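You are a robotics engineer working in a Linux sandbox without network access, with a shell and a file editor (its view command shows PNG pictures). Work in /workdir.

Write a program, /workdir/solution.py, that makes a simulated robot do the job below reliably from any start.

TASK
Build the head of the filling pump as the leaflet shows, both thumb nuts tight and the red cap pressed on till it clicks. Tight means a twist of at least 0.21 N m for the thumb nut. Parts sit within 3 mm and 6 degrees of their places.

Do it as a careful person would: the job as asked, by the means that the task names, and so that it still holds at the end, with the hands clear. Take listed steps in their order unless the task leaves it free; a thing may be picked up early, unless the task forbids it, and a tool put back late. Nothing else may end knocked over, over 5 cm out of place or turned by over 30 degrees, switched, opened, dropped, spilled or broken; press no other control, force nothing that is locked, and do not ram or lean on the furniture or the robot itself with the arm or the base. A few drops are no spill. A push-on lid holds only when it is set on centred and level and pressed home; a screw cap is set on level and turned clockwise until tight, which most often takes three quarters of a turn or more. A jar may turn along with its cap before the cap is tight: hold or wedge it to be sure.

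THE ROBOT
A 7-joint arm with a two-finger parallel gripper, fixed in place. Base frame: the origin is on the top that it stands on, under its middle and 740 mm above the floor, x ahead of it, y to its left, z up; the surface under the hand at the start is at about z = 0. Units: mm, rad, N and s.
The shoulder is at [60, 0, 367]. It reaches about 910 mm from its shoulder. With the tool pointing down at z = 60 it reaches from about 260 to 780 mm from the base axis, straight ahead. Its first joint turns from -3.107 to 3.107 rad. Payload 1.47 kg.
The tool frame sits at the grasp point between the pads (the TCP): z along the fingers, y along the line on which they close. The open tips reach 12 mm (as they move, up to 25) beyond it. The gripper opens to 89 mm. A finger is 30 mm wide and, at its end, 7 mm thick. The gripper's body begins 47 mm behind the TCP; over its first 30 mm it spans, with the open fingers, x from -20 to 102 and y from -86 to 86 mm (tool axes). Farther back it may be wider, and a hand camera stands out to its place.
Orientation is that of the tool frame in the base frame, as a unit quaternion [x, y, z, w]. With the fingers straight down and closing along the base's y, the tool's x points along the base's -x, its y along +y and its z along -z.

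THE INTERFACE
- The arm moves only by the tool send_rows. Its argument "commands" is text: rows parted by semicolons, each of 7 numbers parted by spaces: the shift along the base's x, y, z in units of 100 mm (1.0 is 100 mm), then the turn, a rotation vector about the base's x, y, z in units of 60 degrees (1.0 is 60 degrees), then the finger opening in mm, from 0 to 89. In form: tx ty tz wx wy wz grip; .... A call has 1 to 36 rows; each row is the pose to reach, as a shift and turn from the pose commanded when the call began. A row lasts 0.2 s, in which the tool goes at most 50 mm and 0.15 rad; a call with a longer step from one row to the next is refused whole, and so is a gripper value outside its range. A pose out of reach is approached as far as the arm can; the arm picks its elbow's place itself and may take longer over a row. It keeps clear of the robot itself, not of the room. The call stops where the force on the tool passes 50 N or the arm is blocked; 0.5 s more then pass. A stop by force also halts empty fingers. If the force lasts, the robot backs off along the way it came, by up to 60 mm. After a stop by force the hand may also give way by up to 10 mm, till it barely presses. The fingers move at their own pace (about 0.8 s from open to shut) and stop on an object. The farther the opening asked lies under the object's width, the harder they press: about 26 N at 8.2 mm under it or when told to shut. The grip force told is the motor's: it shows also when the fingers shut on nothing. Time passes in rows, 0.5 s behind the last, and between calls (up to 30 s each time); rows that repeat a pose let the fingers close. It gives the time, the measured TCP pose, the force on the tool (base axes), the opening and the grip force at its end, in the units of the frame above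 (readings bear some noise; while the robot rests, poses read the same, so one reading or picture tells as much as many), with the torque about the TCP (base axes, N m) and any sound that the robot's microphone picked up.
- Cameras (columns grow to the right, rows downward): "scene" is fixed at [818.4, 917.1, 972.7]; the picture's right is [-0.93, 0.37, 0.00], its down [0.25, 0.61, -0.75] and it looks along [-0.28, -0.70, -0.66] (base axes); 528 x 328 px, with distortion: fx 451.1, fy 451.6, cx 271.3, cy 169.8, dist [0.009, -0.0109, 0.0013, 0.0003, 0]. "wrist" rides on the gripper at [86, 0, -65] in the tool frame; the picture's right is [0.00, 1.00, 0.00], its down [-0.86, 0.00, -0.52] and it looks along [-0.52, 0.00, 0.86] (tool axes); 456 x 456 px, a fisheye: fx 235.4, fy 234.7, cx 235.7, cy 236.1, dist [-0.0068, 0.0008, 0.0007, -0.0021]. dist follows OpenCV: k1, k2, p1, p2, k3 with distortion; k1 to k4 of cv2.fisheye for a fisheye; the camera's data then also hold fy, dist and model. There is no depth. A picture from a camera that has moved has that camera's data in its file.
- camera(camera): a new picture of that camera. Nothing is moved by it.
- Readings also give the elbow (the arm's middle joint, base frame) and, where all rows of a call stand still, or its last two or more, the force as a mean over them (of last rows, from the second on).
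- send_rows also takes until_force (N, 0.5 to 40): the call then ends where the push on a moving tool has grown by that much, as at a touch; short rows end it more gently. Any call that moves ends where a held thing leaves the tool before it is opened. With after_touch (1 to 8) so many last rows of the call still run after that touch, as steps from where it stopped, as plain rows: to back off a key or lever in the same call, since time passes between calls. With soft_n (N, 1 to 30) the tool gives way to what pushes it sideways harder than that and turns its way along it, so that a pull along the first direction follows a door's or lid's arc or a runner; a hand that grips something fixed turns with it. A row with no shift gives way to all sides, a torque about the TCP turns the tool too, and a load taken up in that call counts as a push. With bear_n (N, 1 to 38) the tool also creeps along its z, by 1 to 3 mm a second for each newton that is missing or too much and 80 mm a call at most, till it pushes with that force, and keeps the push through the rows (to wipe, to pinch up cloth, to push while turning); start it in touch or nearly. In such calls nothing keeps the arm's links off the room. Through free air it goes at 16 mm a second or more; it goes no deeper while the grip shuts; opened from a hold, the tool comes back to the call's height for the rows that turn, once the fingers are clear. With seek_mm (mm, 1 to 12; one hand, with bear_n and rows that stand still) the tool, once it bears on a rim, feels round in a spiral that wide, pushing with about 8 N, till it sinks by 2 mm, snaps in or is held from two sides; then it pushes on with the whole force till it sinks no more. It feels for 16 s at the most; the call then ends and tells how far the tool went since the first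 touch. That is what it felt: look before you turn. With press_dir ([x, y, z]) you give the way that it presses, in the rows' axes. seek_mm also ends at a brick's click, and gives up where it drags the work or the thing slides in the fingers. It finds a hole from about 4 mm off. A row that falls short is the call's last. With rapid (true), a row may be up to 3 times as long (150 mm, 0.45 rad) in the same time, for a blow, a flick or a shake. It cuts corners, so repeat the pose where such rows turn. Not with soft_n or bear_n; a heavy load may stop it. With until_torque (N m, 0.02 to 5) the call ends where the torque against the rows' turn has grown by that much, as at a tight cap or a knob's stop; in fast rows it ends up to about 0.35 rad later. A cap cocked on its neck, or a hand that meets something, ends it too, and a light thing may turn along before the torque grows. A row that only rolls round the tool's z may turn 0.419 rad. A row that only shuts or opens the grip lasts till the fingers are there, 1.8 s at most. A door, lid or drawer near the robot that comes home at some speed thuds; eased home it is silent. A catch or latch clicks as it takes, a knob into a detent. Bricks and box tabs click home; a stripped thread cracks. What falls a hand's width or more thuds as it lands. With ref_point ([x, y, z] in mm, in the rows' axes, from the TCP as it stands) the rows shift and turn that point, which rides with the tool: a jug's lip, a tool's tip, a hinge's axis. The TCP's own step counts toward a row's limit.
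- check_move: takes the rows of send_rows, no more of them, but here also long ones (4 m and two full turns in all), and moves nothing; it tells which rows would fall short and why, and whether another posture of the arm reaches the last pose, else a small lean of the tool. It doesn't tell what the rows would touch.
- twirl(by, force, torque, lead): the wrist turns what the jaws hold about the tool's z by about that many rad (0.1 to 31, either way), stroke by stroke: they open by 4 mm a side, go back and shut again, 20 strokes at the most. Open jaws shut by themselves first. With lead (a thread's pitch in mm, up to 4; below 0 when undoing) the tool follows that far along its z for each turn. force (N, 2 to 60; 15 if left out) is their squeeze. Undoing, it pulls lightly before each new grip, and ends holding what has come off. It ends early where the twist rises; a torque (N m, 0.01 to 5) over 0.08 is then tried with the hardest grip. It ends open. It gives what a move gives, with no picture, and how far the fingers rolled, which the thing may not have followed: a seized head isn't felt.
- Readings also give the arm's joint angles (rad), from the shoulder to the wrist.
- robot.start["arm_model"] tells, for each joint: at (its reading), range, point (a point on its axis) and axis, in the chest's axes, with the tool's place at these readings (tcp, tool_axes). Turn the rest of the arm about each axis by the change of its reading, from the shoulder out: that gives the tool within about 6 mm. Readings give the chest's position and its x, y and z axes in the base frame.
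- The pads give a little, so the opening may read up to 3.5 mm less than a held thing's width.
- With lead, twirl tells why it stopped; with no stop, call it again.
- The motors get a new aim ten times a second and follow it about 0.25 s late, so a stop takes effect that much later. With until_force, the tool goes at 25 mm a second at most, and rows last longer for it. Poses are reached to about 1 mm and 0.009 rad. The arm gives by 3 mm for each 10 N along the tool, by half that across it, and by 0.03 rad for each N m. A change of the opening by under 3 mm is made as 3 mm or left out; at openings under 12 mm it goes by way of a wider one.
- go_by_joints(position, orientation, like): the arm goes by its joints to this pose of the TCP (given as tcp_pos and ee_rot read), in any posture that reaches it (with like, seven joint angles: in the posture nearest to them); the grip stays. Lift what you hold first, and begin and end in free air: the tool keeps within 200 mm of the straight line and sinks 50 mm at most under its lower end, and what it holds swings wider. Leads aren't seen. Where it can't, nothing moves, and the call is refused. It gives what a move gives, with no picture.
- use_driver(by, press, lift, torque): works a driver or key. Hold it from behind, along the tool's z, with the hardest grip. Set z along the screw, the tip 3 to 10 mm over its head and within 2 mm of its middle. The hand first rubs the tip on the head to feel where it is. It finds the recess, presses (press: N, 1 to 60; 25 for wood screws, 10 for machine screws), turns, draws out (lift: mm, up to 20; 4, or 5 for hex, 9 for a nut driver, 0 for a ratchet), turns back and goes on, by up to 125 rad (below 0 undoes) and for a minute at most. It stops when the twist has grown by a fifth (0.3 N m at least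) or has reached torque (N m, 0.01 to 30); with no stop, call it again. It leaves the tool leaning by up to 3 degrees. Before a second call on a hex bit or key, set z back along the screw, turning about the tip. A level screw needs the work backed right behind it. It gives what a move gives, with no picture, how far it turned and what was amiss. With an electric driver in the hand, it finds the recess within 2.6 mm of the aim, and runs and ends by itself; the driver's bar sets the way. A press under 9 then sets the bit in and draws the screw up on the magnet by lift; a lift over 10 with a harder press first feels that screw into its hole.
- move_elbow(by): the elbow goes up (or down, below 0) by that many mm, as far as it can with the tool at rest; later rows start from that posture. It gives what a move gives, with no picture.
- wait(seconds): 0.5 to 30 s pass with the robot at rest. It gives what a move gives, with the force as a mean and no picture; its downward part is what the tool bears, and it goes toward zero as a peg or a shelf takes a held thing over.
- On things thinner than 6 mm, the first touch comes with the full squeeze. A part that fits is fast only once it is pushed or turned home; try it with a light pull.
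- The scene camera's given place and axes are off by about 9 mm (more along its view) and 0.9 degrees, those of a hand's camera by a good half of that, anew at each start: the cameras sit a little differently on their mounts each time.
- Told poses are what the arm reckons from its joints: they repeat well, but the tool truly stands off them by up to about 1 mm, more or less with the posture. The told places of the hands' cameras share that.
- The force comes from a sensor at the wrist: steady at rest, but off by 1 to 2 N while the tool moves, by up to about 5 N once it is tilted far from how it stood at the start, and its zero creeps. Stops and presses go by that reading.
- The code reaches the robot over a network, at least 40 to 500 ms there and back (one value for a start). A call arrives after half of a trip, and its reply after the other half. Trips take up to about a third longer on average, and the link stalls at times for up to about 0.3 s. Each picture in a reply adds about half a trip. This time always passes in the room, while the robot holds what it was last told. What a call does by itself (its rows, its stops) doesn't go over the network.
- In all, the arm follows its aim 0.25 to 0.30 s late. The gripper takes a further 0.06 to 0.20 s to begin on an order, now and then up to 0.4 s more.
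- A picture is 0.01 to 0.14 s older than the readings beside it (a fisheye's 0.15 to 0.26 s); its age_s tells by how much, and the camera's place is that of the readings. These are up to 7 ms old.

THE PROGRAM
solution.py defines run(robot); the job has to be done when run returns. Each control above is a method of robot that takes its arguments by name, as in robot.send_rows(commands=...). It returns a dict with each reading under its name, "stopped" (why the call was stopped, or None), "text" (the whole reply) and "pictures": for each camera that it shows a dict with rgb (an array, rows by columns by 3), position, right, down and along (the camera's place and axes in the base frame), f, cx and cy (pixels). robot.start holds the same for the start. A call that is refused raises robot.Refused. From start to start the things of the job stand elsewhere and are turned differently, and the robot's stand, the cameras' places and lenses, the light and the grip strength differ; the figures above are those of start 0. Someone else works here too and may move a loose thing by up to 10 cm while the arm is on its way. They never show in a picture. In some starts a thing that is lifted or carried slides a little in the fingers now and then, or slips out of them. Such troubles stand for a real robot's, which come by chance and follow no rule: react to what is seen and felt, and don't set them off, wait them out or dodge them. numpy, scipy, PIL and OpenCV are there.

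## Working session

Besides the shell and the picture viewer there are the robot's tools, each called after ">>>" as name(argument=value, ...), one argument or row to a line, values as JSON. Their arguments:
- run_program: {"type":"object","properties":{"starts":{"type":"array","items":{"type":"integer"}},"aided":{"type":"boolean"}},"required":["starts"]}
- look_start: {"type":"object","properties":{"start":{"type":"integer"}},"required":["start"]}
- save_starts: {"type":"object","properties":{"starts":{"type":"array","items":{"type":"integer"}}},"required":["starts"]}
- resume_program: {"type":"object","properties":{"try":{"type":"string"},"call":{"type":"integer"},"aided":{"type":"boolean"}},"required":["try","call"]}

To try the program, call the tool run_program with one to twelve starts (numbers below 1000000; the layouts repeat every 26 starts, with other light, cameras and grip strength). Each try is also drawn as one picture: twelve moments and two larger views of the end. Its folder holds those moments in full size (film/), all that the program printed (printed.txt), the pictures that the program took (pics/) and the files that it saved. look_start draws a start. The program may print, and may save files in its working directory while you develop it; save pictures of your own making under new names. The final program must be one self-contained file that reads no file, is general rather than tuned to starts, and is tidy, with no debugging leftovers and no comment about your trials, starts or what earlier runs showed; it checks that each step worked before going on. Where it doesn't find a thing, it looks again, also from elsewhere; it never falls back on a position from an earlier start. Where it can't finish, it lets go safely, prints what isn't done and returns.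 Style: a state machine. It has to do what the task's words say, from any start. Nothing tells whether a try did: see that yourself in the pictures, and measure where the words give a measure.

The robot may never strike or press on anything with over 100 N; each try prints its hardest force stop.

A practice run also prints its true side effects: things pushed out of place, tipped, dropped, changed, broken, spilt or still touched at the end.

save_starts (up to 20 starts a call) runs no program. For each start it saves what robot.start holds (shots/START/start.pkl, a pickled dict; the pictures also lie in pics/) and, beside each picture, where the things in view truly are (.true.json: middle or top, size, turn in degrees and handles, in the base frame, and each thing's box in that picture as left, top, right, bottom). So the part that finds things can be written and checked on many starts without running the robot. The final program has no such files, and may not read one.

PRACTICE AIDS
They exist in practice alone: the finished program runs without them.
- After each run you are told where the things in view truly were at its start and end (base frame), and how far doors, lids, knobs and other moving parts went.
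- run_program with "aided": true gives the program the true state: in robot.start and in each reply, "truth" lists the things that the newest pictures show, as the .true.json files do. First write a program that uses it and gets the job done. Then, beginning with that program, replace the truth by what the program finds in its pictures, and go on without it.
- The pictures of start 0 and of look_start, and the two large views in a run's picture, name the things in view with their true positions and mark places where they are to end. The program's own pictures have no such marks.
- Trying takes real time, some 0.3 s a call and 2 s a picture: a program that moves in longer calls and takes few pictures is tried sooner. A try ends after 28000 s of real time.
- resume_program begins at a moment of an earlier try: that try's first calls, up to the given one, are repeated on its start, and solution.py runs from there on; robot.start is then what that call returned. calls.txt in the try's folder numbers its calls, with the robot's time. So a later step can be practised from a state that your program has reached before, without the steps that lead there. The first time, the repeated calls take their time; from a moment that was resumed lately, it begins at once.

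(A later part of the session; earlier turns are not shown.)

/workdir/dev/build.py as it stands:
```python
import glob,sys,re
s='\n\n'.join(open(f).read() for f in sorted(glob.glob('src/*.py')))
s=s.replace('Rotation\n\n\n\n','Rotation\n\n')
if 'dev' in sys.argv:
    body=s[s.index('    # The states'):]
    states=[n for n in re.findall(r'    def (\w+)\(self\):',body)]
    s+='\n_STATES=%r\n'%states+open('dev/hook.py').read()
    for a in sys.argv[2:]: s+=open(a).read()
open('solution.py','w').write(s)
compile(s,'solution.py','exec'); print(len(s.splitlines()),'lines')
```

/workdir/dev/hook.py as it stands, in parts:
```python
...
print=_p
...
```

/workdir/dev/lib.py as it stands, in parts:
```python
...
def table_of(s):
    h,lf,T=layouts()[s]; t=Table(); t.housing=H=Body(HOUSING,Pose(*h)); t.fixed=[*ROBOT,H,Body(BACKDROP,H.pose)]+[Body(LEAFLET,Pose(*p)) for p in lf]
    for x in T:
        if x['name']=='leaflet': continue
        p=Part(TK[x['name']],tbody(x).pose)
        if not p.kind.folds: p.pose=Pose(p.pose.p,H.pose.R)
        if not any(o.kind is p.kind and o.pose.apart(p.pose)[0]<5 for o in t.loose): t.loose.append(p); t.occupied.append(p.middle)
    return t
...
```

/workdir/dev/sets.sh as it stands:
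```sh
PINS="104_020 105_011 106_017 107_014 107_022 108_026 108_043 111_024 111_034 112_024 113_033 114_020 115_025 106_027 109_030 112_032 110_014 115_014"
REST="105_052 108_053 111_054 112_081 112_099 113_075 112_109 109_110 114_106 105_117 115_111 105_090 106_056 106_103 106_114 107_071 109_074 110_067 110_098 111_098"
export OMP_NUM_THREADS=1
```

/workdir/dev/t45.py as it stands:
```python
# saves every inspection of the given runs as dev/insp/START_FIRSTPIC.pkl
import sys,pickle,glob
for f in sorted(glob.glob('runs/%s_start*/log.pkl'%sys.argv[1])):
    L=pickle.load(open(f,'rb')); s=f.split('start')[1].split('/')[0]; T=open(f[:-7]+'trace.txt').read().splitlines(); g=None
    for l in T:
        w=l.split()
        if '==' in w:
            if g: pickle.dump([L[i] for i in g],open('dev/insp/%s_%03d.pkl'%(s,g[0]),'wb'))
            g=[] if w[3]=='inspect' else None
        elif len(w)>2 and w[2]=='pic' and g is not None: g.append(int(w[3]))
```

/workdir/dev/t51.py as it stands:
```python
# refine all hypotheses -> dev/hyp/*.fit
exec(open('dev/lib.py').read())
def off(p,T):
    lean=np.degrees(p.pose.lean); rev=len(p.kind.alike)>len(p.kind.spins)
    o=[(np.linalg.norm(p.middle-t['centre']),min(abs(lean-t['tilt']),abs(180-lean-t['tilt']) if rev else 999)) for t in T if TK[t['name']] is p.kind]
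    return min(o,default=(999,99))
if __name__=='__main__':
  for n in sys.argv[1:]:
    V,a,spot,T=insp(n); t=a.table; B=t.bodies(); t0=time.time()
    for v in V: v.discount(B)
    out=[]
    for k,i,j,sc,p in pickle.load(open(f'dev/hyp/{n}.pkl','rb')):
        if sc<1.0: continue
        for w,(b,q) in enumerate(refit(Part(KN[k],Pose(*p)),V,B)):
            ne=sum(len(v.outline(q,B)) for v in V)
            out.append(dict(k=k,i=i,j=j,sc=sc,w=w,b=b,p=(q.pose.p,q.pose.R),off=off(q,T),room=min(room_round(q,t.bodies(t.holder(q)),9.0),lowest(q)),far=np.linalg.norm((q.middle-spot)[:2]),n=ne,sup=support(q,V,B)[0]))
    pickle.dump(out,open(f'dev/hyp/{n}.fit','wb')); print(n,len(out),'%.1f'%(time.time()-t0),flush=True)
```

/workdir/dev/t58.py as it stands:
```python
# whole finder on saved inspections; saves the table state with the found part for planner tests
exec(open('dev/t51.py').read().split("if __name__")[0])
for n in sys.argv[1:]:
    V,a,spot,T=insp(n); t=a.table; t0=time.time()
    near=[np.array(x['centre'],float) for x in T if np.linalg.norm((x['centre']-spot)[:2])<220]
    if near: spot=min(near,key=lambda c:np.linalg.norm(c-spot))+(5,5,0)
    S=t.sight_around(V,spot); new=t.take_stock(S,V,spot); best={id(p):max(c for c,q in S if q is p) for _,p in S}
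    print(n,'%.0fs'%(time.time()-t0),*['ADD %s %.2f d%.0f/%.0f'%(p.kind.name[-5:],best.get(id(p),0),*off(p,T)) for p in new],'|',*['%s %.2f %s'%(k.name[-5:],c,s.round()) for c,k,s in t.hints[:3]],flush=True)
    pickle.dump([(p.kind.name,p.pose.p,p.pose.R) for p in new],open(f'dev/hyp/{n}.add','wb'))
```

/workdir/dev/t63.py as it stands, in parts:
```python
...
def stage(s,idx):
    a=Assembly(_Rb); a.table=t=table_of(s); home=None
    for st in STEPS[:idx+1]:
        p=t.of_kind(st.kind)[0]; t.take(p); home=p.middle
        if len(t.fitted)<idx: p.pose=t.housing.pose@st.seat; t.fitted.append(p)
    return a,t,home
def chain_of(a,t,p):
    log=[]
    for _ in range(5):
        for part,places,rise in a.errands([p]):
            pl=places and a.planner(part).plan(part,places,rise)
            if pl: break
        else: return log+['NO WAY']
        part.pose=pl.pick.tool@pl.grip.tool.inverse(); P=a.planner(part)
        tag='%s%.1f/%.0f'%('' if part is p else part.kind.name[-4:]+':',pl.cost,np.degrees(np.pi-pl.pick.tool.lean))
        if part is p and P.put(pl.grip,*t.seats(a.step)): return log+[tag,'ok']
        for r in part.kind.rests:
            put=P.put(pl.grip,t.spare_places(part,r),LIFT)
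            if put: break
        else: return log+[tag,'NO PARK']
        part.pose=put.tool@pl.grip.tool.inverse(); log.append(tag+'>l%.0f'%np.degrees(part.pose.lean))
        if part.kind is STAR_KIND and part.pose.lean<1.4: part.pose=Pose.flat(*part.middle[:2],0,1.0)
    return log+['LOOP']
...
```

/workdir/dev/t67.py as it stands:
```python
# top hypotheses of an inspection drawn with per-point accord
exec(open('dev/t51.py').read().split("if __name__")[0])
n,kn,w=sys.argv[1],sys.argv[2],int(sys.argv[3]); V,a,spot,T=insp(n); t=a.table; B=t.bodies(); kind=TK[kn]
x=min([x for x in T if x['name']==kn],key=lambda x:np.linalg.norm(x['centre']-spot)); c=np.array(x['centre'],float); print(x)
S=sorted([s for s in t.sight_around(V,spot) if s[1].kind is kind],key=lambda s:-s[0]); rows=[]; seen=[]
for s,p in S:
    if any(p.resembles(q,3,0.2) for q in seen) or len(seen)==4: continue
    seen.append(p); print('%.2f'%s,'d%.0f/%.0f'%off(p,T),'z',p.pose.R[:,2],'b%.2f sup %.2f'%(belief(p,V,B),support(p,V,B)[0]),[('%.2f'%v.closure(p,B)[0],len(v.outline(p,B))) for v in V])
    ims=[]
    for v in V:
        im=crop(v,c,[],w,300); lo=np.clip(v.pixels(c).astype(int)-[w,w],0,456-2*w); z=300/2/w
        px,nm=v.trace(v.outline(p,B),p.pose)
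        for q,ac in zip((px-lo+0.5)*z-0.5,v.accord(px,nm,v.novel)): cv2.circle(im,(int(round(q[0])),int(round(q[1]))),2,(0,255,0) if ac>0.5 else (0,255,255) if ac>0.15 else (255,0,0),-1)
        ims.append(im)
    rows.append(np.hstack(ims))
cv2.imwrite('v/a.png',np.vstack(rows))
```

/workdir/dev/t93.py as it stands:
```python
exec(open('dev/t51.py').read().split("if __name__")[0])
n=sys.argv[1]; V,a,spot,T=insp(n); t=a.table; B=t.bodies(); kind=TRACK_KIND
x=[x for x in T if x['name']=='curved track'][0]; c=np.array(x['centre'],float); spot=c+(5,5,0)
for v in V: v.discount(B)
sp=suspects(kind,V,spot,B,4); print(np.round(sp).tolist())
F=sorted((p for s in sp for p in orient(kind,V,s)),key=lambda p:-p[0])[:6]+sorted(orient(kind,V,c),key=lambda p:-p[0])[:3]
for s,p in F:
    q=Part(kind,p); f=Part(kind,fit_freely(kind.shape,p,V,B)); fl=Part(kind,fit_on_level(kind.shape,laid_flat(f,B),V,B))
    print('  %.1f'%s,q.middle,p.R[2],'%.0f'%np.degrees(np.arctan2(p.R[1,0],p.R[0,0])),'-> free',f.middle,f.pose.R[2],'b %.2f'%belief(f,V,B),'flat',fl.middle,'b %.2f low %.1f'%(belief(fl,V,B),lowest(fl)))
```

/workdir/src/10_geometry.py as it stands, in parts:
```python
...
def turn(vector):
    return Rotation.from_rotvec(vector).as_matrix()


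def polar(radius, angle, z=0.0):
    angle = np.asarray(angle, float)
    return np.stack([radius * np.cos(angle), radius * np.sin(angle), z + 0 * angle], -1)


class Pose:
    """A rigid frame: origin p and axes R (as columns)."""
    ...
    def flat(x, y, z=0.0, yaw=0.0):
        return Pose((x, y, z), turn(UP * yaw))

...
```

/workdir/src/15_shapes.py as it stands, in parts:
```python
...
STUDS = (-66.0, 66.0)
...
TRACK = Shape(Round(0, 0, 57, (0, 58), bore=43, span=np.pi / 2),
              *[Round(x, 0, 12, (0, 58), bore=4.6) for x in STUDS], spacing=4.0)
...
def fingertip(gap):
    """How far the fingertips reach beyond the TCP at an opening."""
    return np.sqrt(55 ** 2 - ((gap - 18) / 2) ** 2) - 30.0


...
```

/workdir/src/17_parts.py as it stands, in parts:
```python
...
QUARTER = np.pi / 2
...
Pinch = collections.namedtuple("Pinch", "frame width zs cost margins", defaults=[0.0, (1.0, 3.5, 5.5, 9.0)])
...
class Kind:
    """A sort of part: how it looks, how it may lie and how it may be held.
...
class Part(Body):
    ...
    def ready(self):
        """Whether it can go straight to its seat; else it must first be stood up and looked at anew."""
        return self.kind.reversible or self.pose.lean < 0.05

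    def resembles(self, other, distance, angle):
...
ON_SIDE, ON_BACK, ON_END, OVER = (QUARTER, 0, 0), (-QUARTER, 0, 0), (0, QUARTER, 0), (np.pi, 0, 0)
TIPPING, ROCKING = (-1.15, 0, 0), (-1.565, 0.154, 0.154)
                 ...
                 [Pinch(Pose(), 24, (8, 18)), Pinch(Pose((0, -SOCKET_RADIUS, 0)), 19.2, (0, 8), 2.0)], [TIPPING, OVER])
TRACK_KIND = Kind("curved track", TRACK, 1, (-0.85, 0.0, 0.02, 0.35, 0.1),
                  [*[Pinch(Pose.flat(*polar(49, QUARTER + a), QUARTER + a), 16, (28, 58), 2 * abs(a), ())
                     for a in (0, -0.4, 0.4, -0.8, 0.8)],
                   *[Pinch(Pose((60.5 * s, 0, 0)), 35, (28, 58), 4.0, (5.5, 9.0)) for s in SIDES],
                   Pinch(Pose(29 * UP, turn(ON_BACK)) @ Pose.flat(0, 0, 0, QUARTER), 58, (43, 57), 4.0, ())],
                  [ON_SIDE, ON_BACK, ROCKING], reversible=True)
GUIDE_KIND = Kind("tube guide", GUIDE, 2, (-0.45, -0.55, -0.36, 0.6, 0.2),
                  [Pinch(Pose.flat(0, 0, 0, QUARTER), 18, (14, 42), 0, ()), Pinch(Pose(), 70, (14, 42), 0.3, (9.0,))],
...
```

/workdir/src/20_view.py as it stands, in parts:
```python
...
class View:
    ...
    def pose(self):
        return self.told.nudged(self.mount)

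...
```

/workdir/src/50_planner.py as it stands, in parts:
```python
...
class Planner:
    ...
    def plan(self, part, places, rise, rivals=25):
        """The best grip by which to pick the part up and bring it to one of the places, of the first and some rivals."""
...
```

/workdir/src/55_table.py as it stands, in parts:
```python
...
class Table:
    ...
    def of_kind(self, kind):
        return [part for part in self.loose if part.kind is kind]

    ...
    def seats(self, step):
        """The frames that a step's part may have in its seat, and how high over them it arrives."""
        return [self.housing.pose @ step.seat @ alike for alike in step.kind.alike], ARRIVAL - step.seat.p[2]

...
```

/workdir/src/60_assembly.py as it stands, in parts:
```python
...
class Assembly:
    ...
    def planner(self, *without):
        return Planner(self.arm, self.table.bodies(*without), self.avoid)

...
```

```bash
cd /workdir && export OMP_NUM_THREADS=1; . dev/sets.sh; timeout 570 python dev/t58.py $PINS 145_904 145_912 > /tmp/p1.txt & timeout 570 python dev/t58.py $REST > /tmp/r1.txt; wait; paste -d'\n' <(cat /tmp/p0.txt /tmp/r0.txt) <(grep -v ^145 /tmp/p1.txt; cat /tmp/r1.txt) | sed -E 's/ [0-9]+s / /' | cut -c1-110 | uniq -u; tail -2 /tmp/p1.txt
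```

```text
104_020 | r pin 0.28 [414.  15. 101.]
104_020 |
105_011 ADD r pin 0.41 d1/4 |
105_011 ADD r pin 0.39 d1/4 |
106_017 ADD r pin 0.65 d1/0 |
106_017 ADD r pin 0.62 d1/0 |
107_014 ADD r pin 0.67 d4/0 |
107_014 ADD r pin 0.68 d3/0 |
107_022 ADD r pin 0.54 d1/0 |
107_022 ADD r pin 0.59 d2/0 |
108_026 | r pin 0.28 [635.  37.   5.]
108_026 | r pin 0.30 [635.  38.   5.]
113_033 | r pin 0.32 [447. 142.  32.]
113_033 | r pin 0.31 [447. 142.  32.]
114_020 ADD r pin 0.51 d2/0 |
114_020 ADD r pin 0.47 d4/14 |
115_025 ADD r pin 0.47 d2/1 |
115_025 ADD r pin 0.47 d2/0 |
108_053 ADD oller 0.35 d5/0 |
108_053 | oller 0.29 [493.  82.  83.]
111_054 ADD oller 0.47 d2/1 |
111_054 ADD oller 0.47 d2/2 |
112_081 ADD oller 0.49 d1/0 |
112_081 ADD oller 0.50 d1/0 |
112_109 | oller 0.28 [453. -67. 100.]
112_109 | oller 0.29 [453. -67. 100.]
114_106 ADD b nut 0.49 d1/0 |
114_106 ADD b nut 0.50 d6/0 |
105_117 ADD b nut 0.72 d1/0 |
105_117 ADD b nut 0.70 d1/0 |
115_111 ADD b nut 0.44 d0/0 |
115_111 ADD b nut 0.45 d0/0 |
106_056 ADD  star 1.01 d11/0 | b nut 0.59 [ 362. -212.    8.] b nut 0.52 [ 361. -212.   24.]
106_056 ADD  star 1.01 d11/0 | b nut 0.59 [ 362. -212.    8.] b nut 0.51 [ 361. -212.   24.]
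106_103 ADD d cap 0.52 d1/0 |
106_103 ADD d cap 0.53 d1/0 |
106_114 | d cap 0.30 [371. -80. 151.]
106_114 | d cap 0.30 [371. -80. 150.]
145_904 17s ADD track 0.67 d1/0 |
145_912 21s | track 0.28 [ 493. -235.   34.]
```

```bash
cd /workdir && export OMP_NUM_THREADS=1; python dev/t67.py 114_106 'thumb nut' 30
```

```text
{'name': 'thumb nut', 'centre': [384.0, -101.0, 149.0], 'size': [29.0, 29.0, 16.0], 'yaw': 21.0, 'tilt': 90, 'foot_top_z': [131.0, 166.0]}
0.49 d1/0 z [-0.4   0.92  0.  ] b0.33 sup 0.48 [('0.26', 92), ('0.46', 92), ('0.27', 102)]
0.47 d6/0 z [ 0.35 -0.94  0.  ] b0.35 sup 0.46 [('0.23', 86), ('0.46', 84), ('0.33', 74)]
0.36 d7/39 z [ 0.46 -0.62  0.63] b0.27 sup 0.41 [('0.21', 80), ('0.35', 79), ('0.22', 72)]
0.36 d3/37 z [-0.54  0.58 -0.61] b0.24 sup 0.35 [('0.11', 91), ('0.40', 103), ('0.19', 101)]
```

View /workdir/v/a.png

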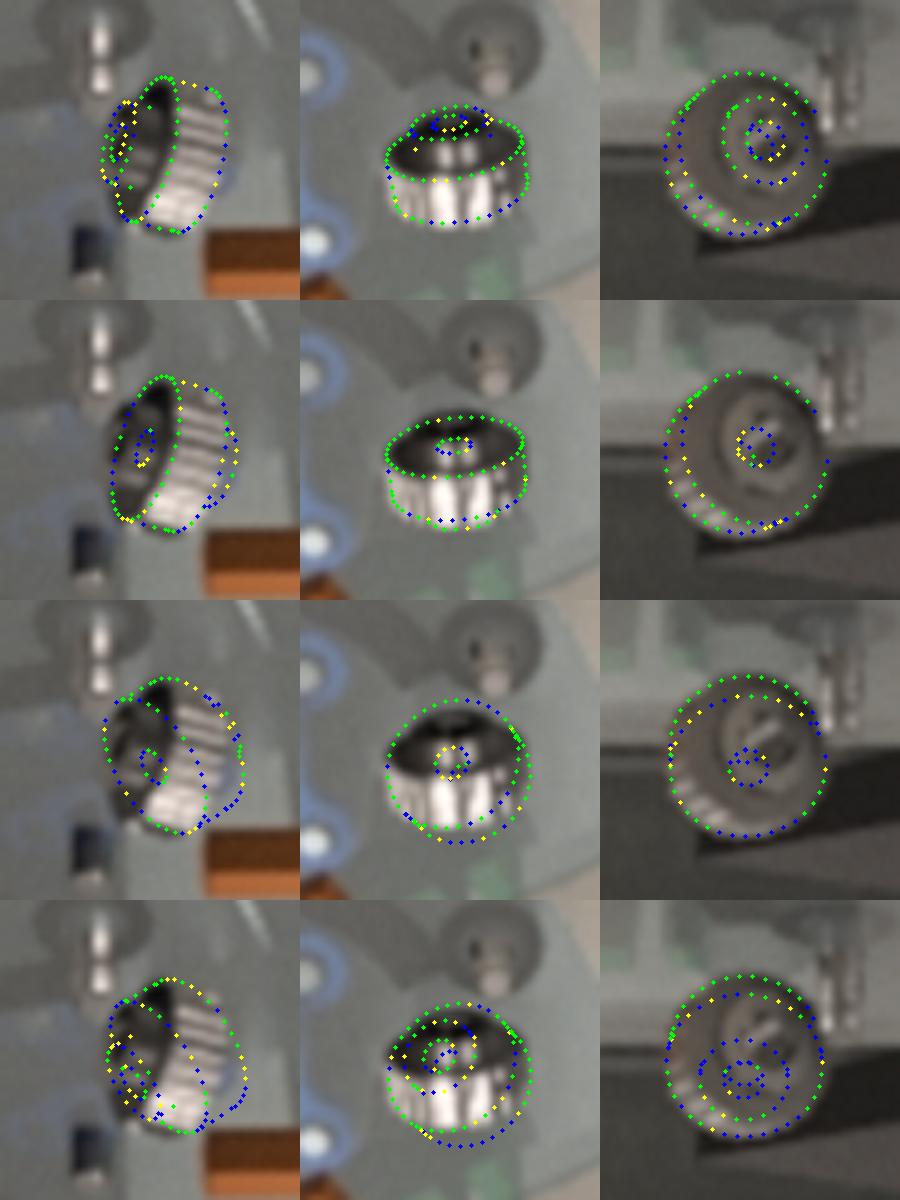

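```bash
cd /workdir && python dev/resume.py 020_start145 74 'curved track' 377 -145 200
```

```text
2042 lines
call 308
```

>>> resume_program(
  try="020_start145",
  call=307,
  aided=true,
)

```text
start 145: the program ran to its end; ended at 1703 s after 358 calls; force stops 0; side effects: none; picture: runs/022_start145/film.png
truly, at the start (base frame, mm): roller pin middle [580.0, 113.0, 26.0], turned -99.0 degrees; pump roller middle [719.0, 86.0, 11.0], turned 156.0 degrees; roller pin middle [574.0, 73.0, 26.0], turned -99.0 degrees; pump roller middle [602.0, -89.0, 11.0], turned -151.0 degrees; roller pin middle [568.0, 34.0, 26.0], turned -99.0 degrees; pump roller middle [536.0, -173.0, 11.0], turned -83.0 degrees; rotor star middle [600.0, 250.0, 9.0], turned 69.0 degrees; curved track middle [156.0, -110.0, 29.0], turned -140.0 degrees; tube guide middle [495.0, 201.0, 21.0], turned 126.0 degrees; pump cover middle [310.0, -306.0, 10.0], turned -41.0 degrees; thumb nut middle [100.0, -329.0, 8.0], turned 3.0 degrees; thumb nut middle [42.0, -291.0, 8.0], turned -46.0 degrees; shaft cap middle [210.0, -418.0, 10.0], turned 87.0 degrees; leaflet middle [651.0, -279.0, 133.0], turned -133.0 degrees
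truly, at the end (base frame, mm): pump roller middle [374.0, -91.0, 97.0], turned -1.0 degrees; pump roller middle [417.0, -103.0, 97.0], turned 15.0 degrees; rotor star middle [387.0, -104.0, 117.0], turned -134.0 degrees; curved track middle [395.0, -340.0, 40.0], turned 129.0 degrees; tube guide middle [495.0, 201.0, 21.0], turned 126.0 degrees; pump cover middle [309.0, -305.0, 10.0], turned -41.0 degrees; thumb nut middle [100.0, -329.0, 8.0], turned 3.0 degrees; thumb nut middle [42.0, -291.0, 8.0], turned -46.0 degrees; shaft cap middle [210.0, -418.0, 10.0], turned 87.0 degrees
358 1703 Not done, still to be fitted: curved track, tube guide, cover, thumb nut, thumb nut, red cap | real 1591 cpu 595 | setbacks 4
```

```bash
cd /workdir && grep -vE "  pic " runs/022_start145/trace.txt | cut -c1-210 | head -70
```

```text
  0    0 == choose 7 tcp [371 -142 319]
  0    0 == inspect 7 tcp [371 -142 319]
  9  617    spot [377 -145 125] sight track 0.43 [494 -235 34] l90 off (1, 0) | track 0.04 [449 -246 29] l0 off (47, 90)
  9  617    truth ('track', (496.0, -232.0, 35.0), 90) ('track', (494.0, -234.0, 35.0), 90)
  9  617    cpu 17
  9  617 == choose 7 tcp [412 -155 224]
  9  617 == inspect 7 tcp [412 -155 224]
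 18  646    spot [494 -235 34] sight track 0.67 [494 -235 34] l90 off (1, 0) | track 0.30 [496 -233 35] l90 off (2, 0) | track 0.06 [453 -243 29] l0 off (42, 90)
 18  646    truth ('track', (494.0, -234.0, 35.0), 90)
 18  646    add curved track [494 -235 34] zaxis [0.7 -0.7 0.0] b 0.48
 18  646    cpu 18
 18  646 == choose 7 tcp [519 -210 133]
 18  646 == approach 7 tcp [519 -210 133]
 18  646    curved track [493.8 -234.7 34.3] cost 9.09 tilt 20 tips [-60.5 3.9 46.6] w 35 ways 1 1 q [-0.34 0.11 -0.27 2.59 -0.14 0.10 0.26]
 22  670    follow curved track True [493 -234 34] [-0.9 0.7 0.0] s 0.74
 23  674 == grasp 7 tcp [433 -262 77]
 24  674    follow curved track True [494 -234 34] [0.7 -0.3 0.0] s 0.74
 28  681    send_rows  [433.4 -261.1 171.6] F [0.0 0.6 0.0] T [-0.090 -0.030 -0.020] gap 25.2 0.1 stopped in row 10: the held thing left the tool; the command   
 28  681 == carry 7 tcp [433 -261 172]
 28  681 == lose 7 tcp [433 -261 172]
 30  684 Setback: the curved track slipped out
 30  684 == choose 7 tcp [433 -261 222]
 30  684 == inspect 7 tcp [433 -261 222]
 39  700    spot [493 -234 11] sight track 0.28 [388 -314 45] l90 off (6, 0) | track 0.09 [394 -315 42] l90 off (9, 0) | track 0.08 [393 -315 41] l90 off (8, 0)
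 39  700    truth ('track', (385.0, -314.0, 40.0), 90)
 39  700    cpu 19
 39  700 == choose 7 tcp [493 -233 115]
 39  700 == inspect 7 tcp [493 -233 115]
 49  732    spot [388 -314 45] sight track 0.70 [385 -314 40] l90 off (1, 0) | track 0.52 [385 -314 40] l90 off (1, 0) | track 0.38 [388 -319 41] l90 off (6, 0)
 49  732    truth ('track', (385.0, -314.0, 40.0), 90)
 49  732    add curved track [385 -314 40] zaxis [0.9 0.5 0.0] b 0.49
 49  732    cpu 23
 49  732 == choose 7 tcp [422 -306 143]
 49  732 == approach 7 tcp [422 -306 143]
 49  732    curved track [385.1 -313.5 39.8] cost 7.49 tilt 30 tips [-60.5 2.0 43.0] w 35 ways 1 1 q [-1.15 0.41 0.12 2.02 0.63 0.89 1.13]
 52  762    follow curved track True [386 -314 40] [0.4 -0.3 0.0] s 0.68
 53  767 == grasp 7 tcp [396 -382 77]
 54  767    follow curved track True [386 -314 40] [0.0 0.0 0.0] s 0.55
 58  772    send_rows  [396.0 -381.6 129.8] F [0.1 0.9 -0.1] T [-0.100 -0.010 -0.040] gap 25.5 0.1 stopped in row 6: the held thing left the tool; the commande   
 58  772 == carry 7 tcp [396 -382 130]
 58  772 == lose 7 tcp [396 -382 130]
 60  776 Setback: the curved track slipped out
 60  776 == choose 7 tcp [396 -382 201]
 60  776 == inspect 7 tcp [396 -382 201]
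 71  791    spot [385 -314 17] sight 
 71  791    truth ('track', (395.0, -340.0, 40.0), 89)
 71  791    cpu 25
 71  791 == choose 7 tcp [394 -348 116]
 71  791 == inspect 7 tcp [394 -348 116]
 77  821    spot [514 -392 0] sight track 0.07 [386 -333 41] l90 off (12, 1) | track 0.05 [397 -351 40] l86 off (11, 3) | track 0.04 [398 -350 40] l90 off (11, 1)
 77  821    truth ('track', (395.0, -340.0, 40.0), 89)
 77  821    cpu 11
 77  821 == choose 7 tcp [439 -412 125]
 77  821 == inspect 7 tcp [439 -412 125]
 88  847    spot [359 -139 70] sight track 0.39 [394 -340 40] l90 off (2, 1) | track 0.16 [391 -337 41] l90 off (5, 1)
 88  847    truth ('track', (395.0, -340.0, 40.0), 89)
 88  847    cpu 18
 88  847 == choose 7 tcp [360 -138 175]
 88  847 == inspect 7 tcp [360 -138 175]
 98  876    spot [148 -318 0] sight track 0.02 [88 -143 29] l0 off (365, 89) | track 0.00 [231 -159 81] l6 off (248, 83)
 98  876    truth ('track', (395.0, -340.0, 40.0), 89)
 98  876    cpu 22
 98  876 == choose 7 tcp [173 -343 98]
 98  876 == inspect 7 tcp [173 -343 98]
107  913    spot [284 -556 0] sight 
107  913    truth ('track', (395.0, -340.0, 40.0), 89)
107  913    cpu 19
107  913 == choose 7 tcp [283 -557 104]
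107  913 == inspect 7 tcp [283 -557 104]
117  953    spot [643 -141 0] sight track 0.21 [413 -326 41] l90 off (23, 1) | track 0.21 [413 -326 40] l86 off (23, 3) | track 0.17 [414 -326 40] l90 off (24, 1)
```

```bash
cd /workdir && export OMP_NUM_THREADS=1; python - <<'E'
s=open('src/17_parts.py').read()
a=s.index('TRACK_KIND = '); b=s.index('GUIDE_KIND = ')
s=s[:a]+'''TRACK_KIND = Kind("curved track", TRACK, 1, (-0.85, 0.0, 0.02, 0.35, 0.1),
                  [*[Pinch(Pose.flat(*polar(49, QUARTER + a), QUARTER + a), 16, (28, 58), 2 * abs(a), ())
                     for a in (0, -0.4, 0.4, -0.8, 0.8, -1.05, 1.05)],
                   *[Pinch(Pose((0, 50, 29), turn(tumble)) @ Pose.flat(0, 0, 0, QUARTER), 58, (-7, 7), 4.0, ())
                     for tumble in (ON_SIDE, ON_BACK)]],
                  [ON_SIDE, ON_BACK, ROCKING], reversible=True)
'''+s[b:]
open('src/17_parts.py','w').write(s)
E
cat > dev/t94.py <<'E'
exec(open('dev/lib.py').read())
import collections
c=collections.Counter()
for g in TRACK_KIND.grips:
    tip=g.tool((0,0,fingertip(g.width))); c[g.width,round(float(np.arctan2(-g.tool.R[0,1]*np.sign(g.tool.R[1,1]),abs(g.tool.R[1,1]))),2),round(np.degrees(np.pi-g.tool.lean))]+=1
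print(sorted(c.items()))
E
python dev/t94.py; timeout 500 python dev/t63.py 16 7:2 & timeout 500 python dev/t63.py 16 7:3 7:1; wait
```

```text
[((16, -1.05, 0), 8), ((16, -1.05, 10), 14), ((16, -1.05, 20), 2), ((16, -0.8, 0), 8), ((16, -0.4, 0), 8), ((16, -0.4, 10), 16), ((16, -0.4, 20), 6), ((16, -0.0, 0), 8), ((16, -0.0, 10), 16), ((16, -0.0, 20), 4), ((16, 0.4, 0), 8), ((16, 0.4, 10), 16), ((16, 0.4, 20), 6), ((16, 0.8, 0), 8), ((16, 0.8, 10), 16), ((16, 0.8, 20), 6), ((16, 1.05, 0), 8), ((16, 1.05, 10), 14), ((16, 1.05, 20), 2), ((58, -1.11, 90), 8), ((58, -0.0, 90), 8)]
   21 r205 room 27 NO WAY
   21 r204 room 27 NO WAY
   13 r496 room 53 5.1/0>l90 4.9/0>l90 4.9/0>l90 4.9/0>l90 4.9/0>l90 LOOP
   12 r111 room 1 NO WAY
   8 r169 room 6 NO WAY
   13 r501 room 47 5.8/11>l90 4.9/0>l90 4.9/0>l90 4.9/0>l90 4.9/0>l90 LOOP
   12 r110 room 1 NO WAY
   17 r258 room 34 5.5/0>l90 4.9/0>l90 4.9/0>l90 4.9/0>l90 4.9/0>l90 LOOP
   8 r183 room 6 7.1/0>l90 4.9/0>l90 4.9/0>l90 4.9/0>l90 4.9/0>l90 LOOP
   17 r262 room 36 6.9/11>l90 4.9/0>l90 4.9/0>l90 4.9/0>l90 4.9/0>l90 LOOP
   8 r187 room 19 NO WAY
   18 r265 room 50 6.0/0>l90 4.9/0>l90 4.9/0>l90 4.9/0>l90 4.9/0>l90 LOOP
   18 r261 room 50 6.9/11>l90 4.9/0>l90 4.9/0>l90 4.9/0>l90 4.9/0>l90 LOOP
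   25 r308 room 3 7.1/0>l90 4.9/0>l90 4.9/0>l90 4.9/0>l90 4.9/0>l90 LOOP
   25 r305 room 3 7.2/11>l90 4.9/0>l90 4.9/0>l90 4.9/0>l90 4.9/0>l90 LOOP
   4 r459 room 79 5.1/0>l90 4.9/0>l90 4.9/0>l90 4.9/0>l90 4.9/0>l90 LOOP
   4 r460 room 80 5.8/11>l90 4.9/0>l90 4.9/0>l90 4.9/0>l90 4.9/0>l90 LOOP
   24 r213 room 1 6.3/11>l90 5.0/0>l90 4.9/0>l90 4.9/0>l90 4.9/0>l90 LOOP
   24 r217 room 9 6.3/0>l90 5.0/0>l90 4.9/0>l90 4.9/0>l90 4.9/0>l90 LOOP
   0 r420 room 80 5.8/11>l90 4.9/0>l90 4.9/0>l90 4.9/0>l90 4.9/0>l90 LOOP
   6 r161 room 19 NO WAY
   0 r424 room 71 5.1/0>l90 4.9/0>l90 4.9/0>l90 4.9/0>l90 4.9/0>l90 LOOP
   2 r235 room 17 6.0/11>l90 4.9/0>l90 4.9/0>l90 4.9/0>l90 4.9/0>l90 LOOP
   6 r159 room 6 NO WAY
   25 r234 room 31 6.9/11>l90 4.9/0>l90 4.9/0>l90 4.9/0>l90 4.9/0>l90 LOOP
   3 r329 room 25 NO WAY
   2 r238 room 17 6.0/0>l90 4.9/0>l90 4.9/0>l90 4.9/0>l90 4.9/0>l90 LOOP
   13 r619 room 98 5.8/11>l90 4.9/0>l90 4.9/0>l90 4.9/0>l90 4.9/0>l90 LOOP
   25 r233 room 31 6.0/0>l90 4.9/0>l90 4.9/0>l90 4.9/0>l90 4.9/0>l90 LOOP
   3 r325 room 25 NO WAY
   14 r256 room 10 6.4/11>l90 5.0/0>l90 4.9/0>l90 5.0/0>l90 4.9/0>l90 LOOP
curved track 3 0/16 4s each
   17 r127 room 6 5.0/76>l0 1.2/0 ok
   13 r622 room 90 5.1/0>l90 4.9/0>l90 4.9/0>l90 4.9/0>l90 4.9/0>l90 LOOP
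curved track 2 0/16 5s each
   25 r263 room 8 4.5/82>l0 1.1/0 ok
   12 r163 room 12 NO WAY
   6 r136 room 16 over:0.9/0>l0 NO WAY
   15 r175 room 46 NO WAY
curved track 1 13/16 2s each
```

```bash
cd /workdir && export OMP_NUM_THREADS=1; python - <<'E'
s=open('src/17_parts.py').read()
a=s.index('TRACK_KIND = '); b=s.index('GUIDE_KIND = ')
s=s[:a]+'''TRACK_KIND = Kind("curved track", TRACK, 1, (-0.85, 0.0, 0.02, 0.35, 0.1),
                  [*[Pinch(Pose.flat(*polar(49, QUARTER + a), QUARTER + a), 16, (28, 58), 2 * abs(a), ())
                     for a in (0, -0.4, 0.4, -0.8, 0.8)],
                   *[Pinch(Pose.flat(x, 0, 0, np.sign(x) * a), 24, (10, 58), 4.0, ()) for x in STUDS for a in (0.8, 1.1)],
                   *[Pinch(Pose((0, 50, 29), turn(tumble)) @ Pose.flat(0, 0, 0, QUARTER), 58, (-7, 7), 4.0, ())
                     for tumble in (ON_SIDE, ON_BACK)]],
                  [ON_SIDE, ON_BACK, ROCKING], reversible=True)
'''+s[b:]
open('src/17_parts.py','w').write(s)
E
cat > dev/t94.py <<'E'
exec(open('dev/lib.py').read())
for g in TRACK_KIND.grips:
    tip=g.tool((0,0,fingertip(g.width)))
    if g.width==24 and tip[0]>0 and g.tool.R[0,1]>0 and g.tool.R[1,2]>0.1: print(tip,g.tool.R[:,2],'%.2f'%g.cost)
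E
python dev/t94.py; timeout 500 python dev/t63.py 12 7:2 & timeout 500 python dev/t63.py 12 7:3; wait
```

```text
[66.   0.  10.6] [-0.12  0.12 -0.98] 4.70
[66.   0.  14.6] [-0.12  0.12 -0.98] 4.70
[66.   0.  17.1] [-0.12  0.12 -0.98] 4.70
[66.   0.  21.6] [-0.12  0.12 -0.98] 4.70
[66.    0.   13.13] [-0.25  0.24 -0.94] 4.78
[66.    0.   17.13] [-0.25  0.24 -0.94] 4.78
[66.    0.   19.63] [-0.25  0.24 -0.94] 4.78
[66.    0.   24.13] [-0.25  0.24 -0.94] 4.78
[66.    0.   13.13] [-0.3   0.16 -0.94] 4.78
[66.    0.   17.13] [-0.3   0.16 -0.94] 4.78
[66.    0.   19.63] [-0.3   0.16 -0.94] 4.78
[66.    0.   24.13] [-0.3   0.16 -0.94] 4.78
[66.   0.  15.5] [-0.36  0.35 -0.87] 4.84
[66.   0.  19.5] [-0.36  0.35 -0.87] 4.84
[66.  0. 22.] [-0.36  0.35 -0.87] 4.84
[66.   0.  26.5] [-0.36  0.35 -0.87] 4.84
[66.   0.  15.5] [-0.45  0.23 -0.87] 4.84
[66.   0.  19.5] [-0.45  0.23 -0.87] 4.84
[66.  0. 22.] [-0.45  0.23 -0.87] 4.84
[66.   0.  26.5] [-0.45  0.23 -0.87] 4.84
[66.    0.   17.64] [-0.46  0.45 -0.77] 4.84
[66.    0.   21.64] [-0.46  0.45 -0.77] 4.84
[66.    0.   24.14] [-0.46  0.45 -0.77] 4.84
[66.    0.   28.64] [-0.46  0.45 -0.77] 4.84
[66.    0.   17.64] [-0.57  0.29 -0.77] 4.84
[66.    0.   21.64] [-0.57  0.29 -0.77] 4.84
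[66.    0.   24.14] [-0.57  0.29 -0.77] 4.84
[66.    0.   28.64] [-0.57  0.29 -0.77] 4.84
[66.    0.   19.49] [-0.55  0.53 -0.64] 4.85
[66.    0.   23.49] [-0.55  0.53 -0.64] 4.85
[66.    0.   25.99] [-0.55  0.53 -0.64] 4.85
[66.    0.   30.49] [-0.55  0.53 -0.64] 4.85
[66.    0.   19.49] [-0.68  0.35 -0.64] 4.85
[66.    0.   23.49] [-0.68  0.35 -0.64] 4.85
[66.    0.   25.99] [-0.68  0.35 -0.64] 4.85
[66.    0.   30.49] [-0.68  0.35 -0.64] 4.85
[66.    0.   20.99] [-0.62  0.6  -0.5 ] 4.89
[66.    0.   24.99] [-0.62  0.6  -0.5 ] 4.89
[66.    0.   27.49] [-0.62  0.6  -0.5 ] 4.89
[66.    0.   31.99] [-0.62  0.6  -0.5 ] 4.89
[66.    0.   20.99] [-0.77  0.39 -0.5 ] 4.89
[66.    0.   24.99] [-0.77  0.39 -0.5 ] 4.89
[66.    0.   27.49] [-0.77  0.39 -0.5 ] 4.89
[66.    0.   31.99] [-0.77  0.39 -0.5 ] 4.89
[66.   0.  22.1] [-0.67  0.65 -0.34] 4.97
[66.   0.  26.1] [-0.67  0.65 -0.34] 4.97
[66.   0.  28.6] [-0.67  0.65 -0.34] 4.97
[66.   0.  33.1] [-0.67  0.65 -0.34] 4.97
[66.   0.  22.1] [-0.84  0.43 -0.34] 4.97
[66.   0.  26.1] [-0.84  0.43 -0.34] 4.97
[66.   0.  28.6] [-0.84  0.43 -0.34] 4.97
[66.   0.  33.1] [-0.84  0.43 -0.34] 4.97
[66.    0.   22.77] [-0.71  0.69 -0.17] 5.12
[66.    0.   26.77] [-0.71  0.69 -0.17] 5.12
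[66.    0.   29.27] [-0.71  0.69 -0.17] 5.12
[66.    0.   33.77] [-0.71  0.69 -0.17] 5.12
[66.    0.   22.77] [-0.88  0.45 -0.17] 5.12
[66.    0.   26.77] [-0.88  0.45 -0.17] 5.12
[66.    0.   29.27] [-0.88  0.45 -0.17] 5.12
[66.    0.   33.77] [-0.88  0.45 -0.17] 5.12
   21 r204 room 27 7.9/63 ok
   21 r205 room 27 7.6/51 ok
   13 r501 room 47 7.7/66 ok
   13 r496 room 53 8.0/70 ok
curved track 3 12/12 1s each
curved track 2 12/12 1s each
```

```bash
cd /workdir && export OMP_NUM_THREADS=1; python - <<'E'
def sub(f,a,b):
    s=open(f).read(); assert s.count(a)==1,(f,a,s.count(a)); open(f,'w').write(s.replace(a,b))
sub('src/17_parts.py','24, (10, 58), 4.0, ()) for x in STUDS for a in (0.8, 1.1)]','24, (20, 58), 5.5, (1.0, 3.5)) for x in STUDS for a in (0.8, 1.1)]')
sub('src/17_parts.py','''        return self.kind.reversible or self.pose.lean < 0.05
''','''        lean = min(self.pose.lean, np.pi - self.pose.lean) if self.kind.reversible else self.pose.lean
        return lean < 0.05 or self.kind.reversible and not self.kind.folds
''')
E
sed -i 's/if part is p and P.put/if part is p and part.ready and P.put/' dev/t63.py
cat > dev/t95.py <<'E'
exec(open('dev/t63.py').read().split("if __name__")[0])
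out=[]
for s in range(26):
    try: a,t,home=stage(s,7)
    except IndexError: out.append('%d:-'%s); continue
    p=table_of(s).of_kind(TRACK_KIND)[0]; t.loose.append(p)
    pl=a.planner(p).plan(p,*t.seats(a.step)); out.append('%d:%s'%(s,pl and '%.1f/w%d'%(pl.cost,pl.grip.width)))
print(*out)
E
python dev/t95.py; timeout 500 python dev/t63.py 16 7:2 7:1 & timeout 500 python dev/t63.py 16 7:3; wait
```

```text
0:1.1/w16 1:1.2/w16 2:1.3/w16 3:1.1/w16 4:1.2/w16 5:1.9/w16 6:1.7/w16 7:1.1/w16 8:2.2/w16 9:1.1/w16 10:1.6/w16 11:1.7/w16 12:1.3/w16 13:1.1/w16 14:1.2/w16 15:4.5/w16 16:2.2/w16 17:1.5/w16 18:1.2/w16 19:1.3/w16 20:1.5/w16 21:2.2/w16 22:1.2/w16 23:1.2/w16 24:1.1/w16 25:1.8/w16
   21 r204 room 27 8.4/63>l0 1.3/0 ok
   21 r205 room 27 8.2/58>l0 1.3/0 ok
   13 r496 room 53 8.7/63>l0 1.1/0 ok
   13 r501 room 47 8.2/58>l0 1.1/0 ok
curved track 2 16/16 2s each
   17 r127 room 6 5.0/76>l0 1.2/0 ok
   25 r263 room 8 4.5/82>l0 1.1/0 ok
   12 r163 room 12 NO WAY
curved track 3 16/16 2s each
   6 r136 room 16 over:0.9/0>l0 NO WAY
   15 r175 room 46 NO WAY
curved track 1 13/16 1s each
```

```bash
cd /workdir && python dev/resume.py 020_start145 74 'curved track' 494 -234 200 && printf '\nPATIENCE=3; LONGEST_SEARCH=6; del STEPS[8:]\n' >> solution.py
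```

```text
2044 lines
call 308
```

>>> resume_program(
  try="020_start145",
  call=307,
  aided=true,
)

```text
start 145: the program ran to its end; ended at 974 s after 114 calls; force stops 0; side effects: none; picture: runs/023_start145/film.png
truly, at the start (base frame, mm): roller pin middle [580.0, 113.0, 26.0], turned -99.0 degrees; pump roller middle [719.0, 86.0, 11.0], turned 156.0 degrees; roller pin middle [574.0, 73.0, 26.0], turned -99.0 degrees; pump roller middle [602.0, -89.0, 11.0], turned -151.0 degrees; roller pin middle [568.0, 34.0, 26.0], turned -99.0 degrees; pump roller middle [536.0, -173.0, 11.0], turned -83.0 degrees; rotor star middle [600.0, 250.0, 9.0], turned 69.0 degrees; curved track middle [156.0, -110.0, 29.0], turned -140.0 degrees; tube guide middle [495.0, 201.0, 21.0], turned 126.0 degrees; pump cover middle [310.0, -306.0, 10.0], turned -41.0 degrees; thumb nut middle [100.0, -329.0, 8.0], turned 3.0 degrees; thumb nut middle [42.0, -291.0, 8.0], turned -46.0 degrees; shaft cap middle [210.0, -418.0, 10.0], turned 87.0 degrees; leaflet middle [651.0, -279.0, 133.0], turned -133.0 degrees
truly, at the end (base frame, mm): pump roller middle [374.0, -91.0, 97.0], turned -1.0 degrees; pump roller middle [417.0, -103.0, 97.0], turned 15.0 degrees; rotor star middle [387.0, -104.0, 117.0], turned -134.0 degrees; curved track middle [494.0, -234.0, 35.0], turned -132.0 degrees; tube guide middle [495.0, 201.0, 21.0], turned 126.0 degrees; pump cover middle [310.0, -306.0, 10.0], turned -41.0 degrees; thumb nut middle [100.0, -329.0, 8.0], turned 3.0 degrees; thumb nut middle [42.0, -291.0, 8.0], turned -46.0 degrees; shaft cap middle [210.0, -418.0, 10.0], turned 87.0 degrees
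114  974 Not done, still to be fitted: curved track | real 547 cpu 211 | setbacks 2
```

```bash
cd /workdir && grep -vE "  pic |== (choose|inspect)|cpu" runs/023_start145/trace.txt | cut -c1-210 | head -70
```

```text
 10  619    spot [494 -234 10] sight track 0.08 [470 -268 29] l0 off (42, 90) | track 0.07 [482 -248 35] l90 off (19, 0) | track 0.06 [491 -238 35] l90 off (5, 0)
 10  619    truth ('track', (496.0, -232.0, 35.0), 90) ('track', (494.0, -234.0, 35.0), 90)
 15  647    spot [514 -392 0] sight track 0.50 [495 -234 34] l90 off (1, 0) | track 0.11 [563 -166 49] l0 off (98, 90) | track 0.04 [479 -267 29] l0 off (37, 90)
 15  647    truth ('track', (494.0, -234.0, 35.0), 90)
 26  674    spot [359 -139 70] sight track 0.49 [493 -233 34] l90 off (2, 0) | track 0.13 [472 -209 29] l0 off (34, 90)
 26  674    truth ('track', (494.0, -234.0, 35.0), 90)
 36  710    spot [643 -141 0] sight track 0.27 [494 -235 34] l90 off (1, 0) | track 0.11 [500 -226 35] l90 off (10, 0) | track -0.01 [604 -187 29] l0 off (120, 90)
 36  710    truth ('track', (494.0, -234.0, 35.0), 90)
 47  741    spot [148 -318 0] sight track 0.02 [90 -143 29] l0 off (415, 90) | track 0.00 [83 -144 29] l0 off (421, 90) | track -0.00 [212 -181 92] l0 off (292, 90)
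 47  741    truth ('track', (494.0, -234.0, 35.0), 90)
 56  774    spot [284 -556 0] sight track 0.08 [454 -367 103] l88 off (155, 2) | track 0.07 [455 -366 103] l90 off (154, 0)
 56  774    truth ('track', (494.0, -234.0, 35.0), 90)
 56  774 Setback: the curved track is nowhere to be seen
 67  809    spot [494 -234 10] sight track 0.08 [470 -268 29] l0 off (42, 90) | track 0.06 [482 -248 35] l90 off (18, 0) | track 0.06 [492 -237 35] l90 off (4, 0)
 67  809    truth ('track', (494.0, -234.0, 35.0), 90)
 72  835    spot [514 -392 0] sight track 0.53 [493 -234 34] l90 off (1, 0) | track 0.13 [560 -169 49] l0 off (93, 90) | track -0.02 [621 -254 29] l0 off (129, 90)
 72  835    truth ('track', (494.0, -234.0, 35.0), 90)
 83  860    spot [359 -139 70] sight track 0.52 [493 -235 34] l90 off (2, 0) | track 0.20 [491 -236 35] l90 off (4, 0) | track 0.09 [473 -212 29] l0 off (31, 90)
 83  860    truth ('track', (494.0, -234.0, 35.0), 90)
 93  895    spot [643 -141 0] sight track 0.30 [494 -235 34] l90 off (1, 0) | track 0.04 [507 -217 35] l90 off (21, 0) | track -0.02 [604 -187 29] l0 off (120, 90)
 93  895    truth ('track', (494.0, -234.0, 35.0), 90)
104  922    spot [148 -318 0] sight track 0.04 [61 -140 29] l0 off (443, 90) | track 0.02 [81 -144 29] l0 off (422, 90) | track 0.00 [232 -157 81] l0 off (277, 90)
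104  922    truth ('track', (494.0, -234.0, 35.0), 90)
113  960    spot [284 -556 0] sight track 0.03 [28 -756 35] l90 off (700, 0)
113  960    truth ('track', (494.0, -234.0, 35.0), 90)
113  960 Setback: the curved track is nowhere to be seen
113  960 == give_up 7 tcp [284 -557 104]
113  960 == finish 7 tcp [284 -557 104]
114  974 Not done, still to be fitted: curved track
```

```bash
cd /workdir && export OMP_NUM_THREADS=1; mv dev/insp/145_* /tmp/k/ && python dev/t45.py 023 && ls dev/insp/145_* | head -3 && mv dev/insp/145_000.pkl /tmp/k/145_800.pkl && rm dev/insp/145_*; mv /tmp/k/145_* dev/insp/; sed -i 's/spot=c+(5,5,0)/spot=spot if len(sys.argv)>2 else c+(5,5,0)/' dev/t93.py; python dev/t93.py 145_800 x
```

```text
dev/insp/145_000.pkl
dev/insp/145_004.pkl
dev/insp/145_006.pkl
[[534.0, -203.0, 55.0], [479.0, -283.0, 41.0], [479.0, -233.0, 90.0], [589.0, -193.0, 13.0]]
  2.9 [ 509.1  -222.02   34.37] [ 0. -1.  0.] -133 -> free [ 509.74 -219.12   34.44] [-0.05 -1.   -0.04] b 0.02 flat [ 509.64 -217.05   34.34] b 0.03 low -0.0
  2.7 [ 478.84 -252.54   34.37] [ 0. -1.  0.] 47 -> free [ 478.81 -252.21   33.65] [ 0.02 -1.    0.02] b 0.04 flat [ 478.34 -252.77   34.35] b 0.03 low -0.0
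  2.6 [ 509.1  -222.02   34.37] [ 0. -1.  0.] 47 -> free [ 509.63 -219.28   34.76] [ 0.05 -1.    0.04] b 0.02 flat [ 509.63 -217.14   34.36] b 0.03 low -0.0
  2.5 [ 509.1  -228.2    53.36] [-0.19 -0.98  0.  ] 48 -> free [ 508.66 -227.49   54.77] [-0.2  -0.98 -0.  ] b 0.01 flat [ 508.57 -226.89   54.77] b 0.01 low 20.0
  2.3 [ 478.84 -252.54   34.37] [ 0. -1.  0.] -133 -> free [ 478.79 -252.23   33.76] [-0.02 -1.   -0.02] b 0.04 flat [ 478.33 -252.78   34.36] b 0.03 low -0.0
  2.3 [ 478.84 -252.54   34.8 ] [-0.19 -0.98  0.  ] 48 -> free [ 480.17 -250.18   33.75] [-0.14 -0.99  0.01] b 0.04 flat [ 481.5  -248.49   34.75] b 0.05 low -0.1
  11.4 [ 496.   -232.     34.37] [ 0. -1.  0.] -133 -> free [ 493.72 -234.72   34.51] [ 0. -1.  0.] b 0.22 flat [ 493.79 -234.65   34.31] b 0.22 low -0.1
  10.9 [ 496.   -232.     34.37] [ 0. -1.  0.] 47 -> free [ 493.72 -234.72   34.51] [-0. -1. -0.] b 0.22 flat [ 493.79 -234.65   34.31] b 0.22 low -0.1
  9.4 [ 496.  -232.    34.8] [-0.19 -0.98  0.  ] -132 -> free [ 495.84 -232.38   34.66] [-0.12 -0.99  0.  ] b 0.10 flat [ 496.63 -231.61   34.76] b 0.09 low -0.0
```

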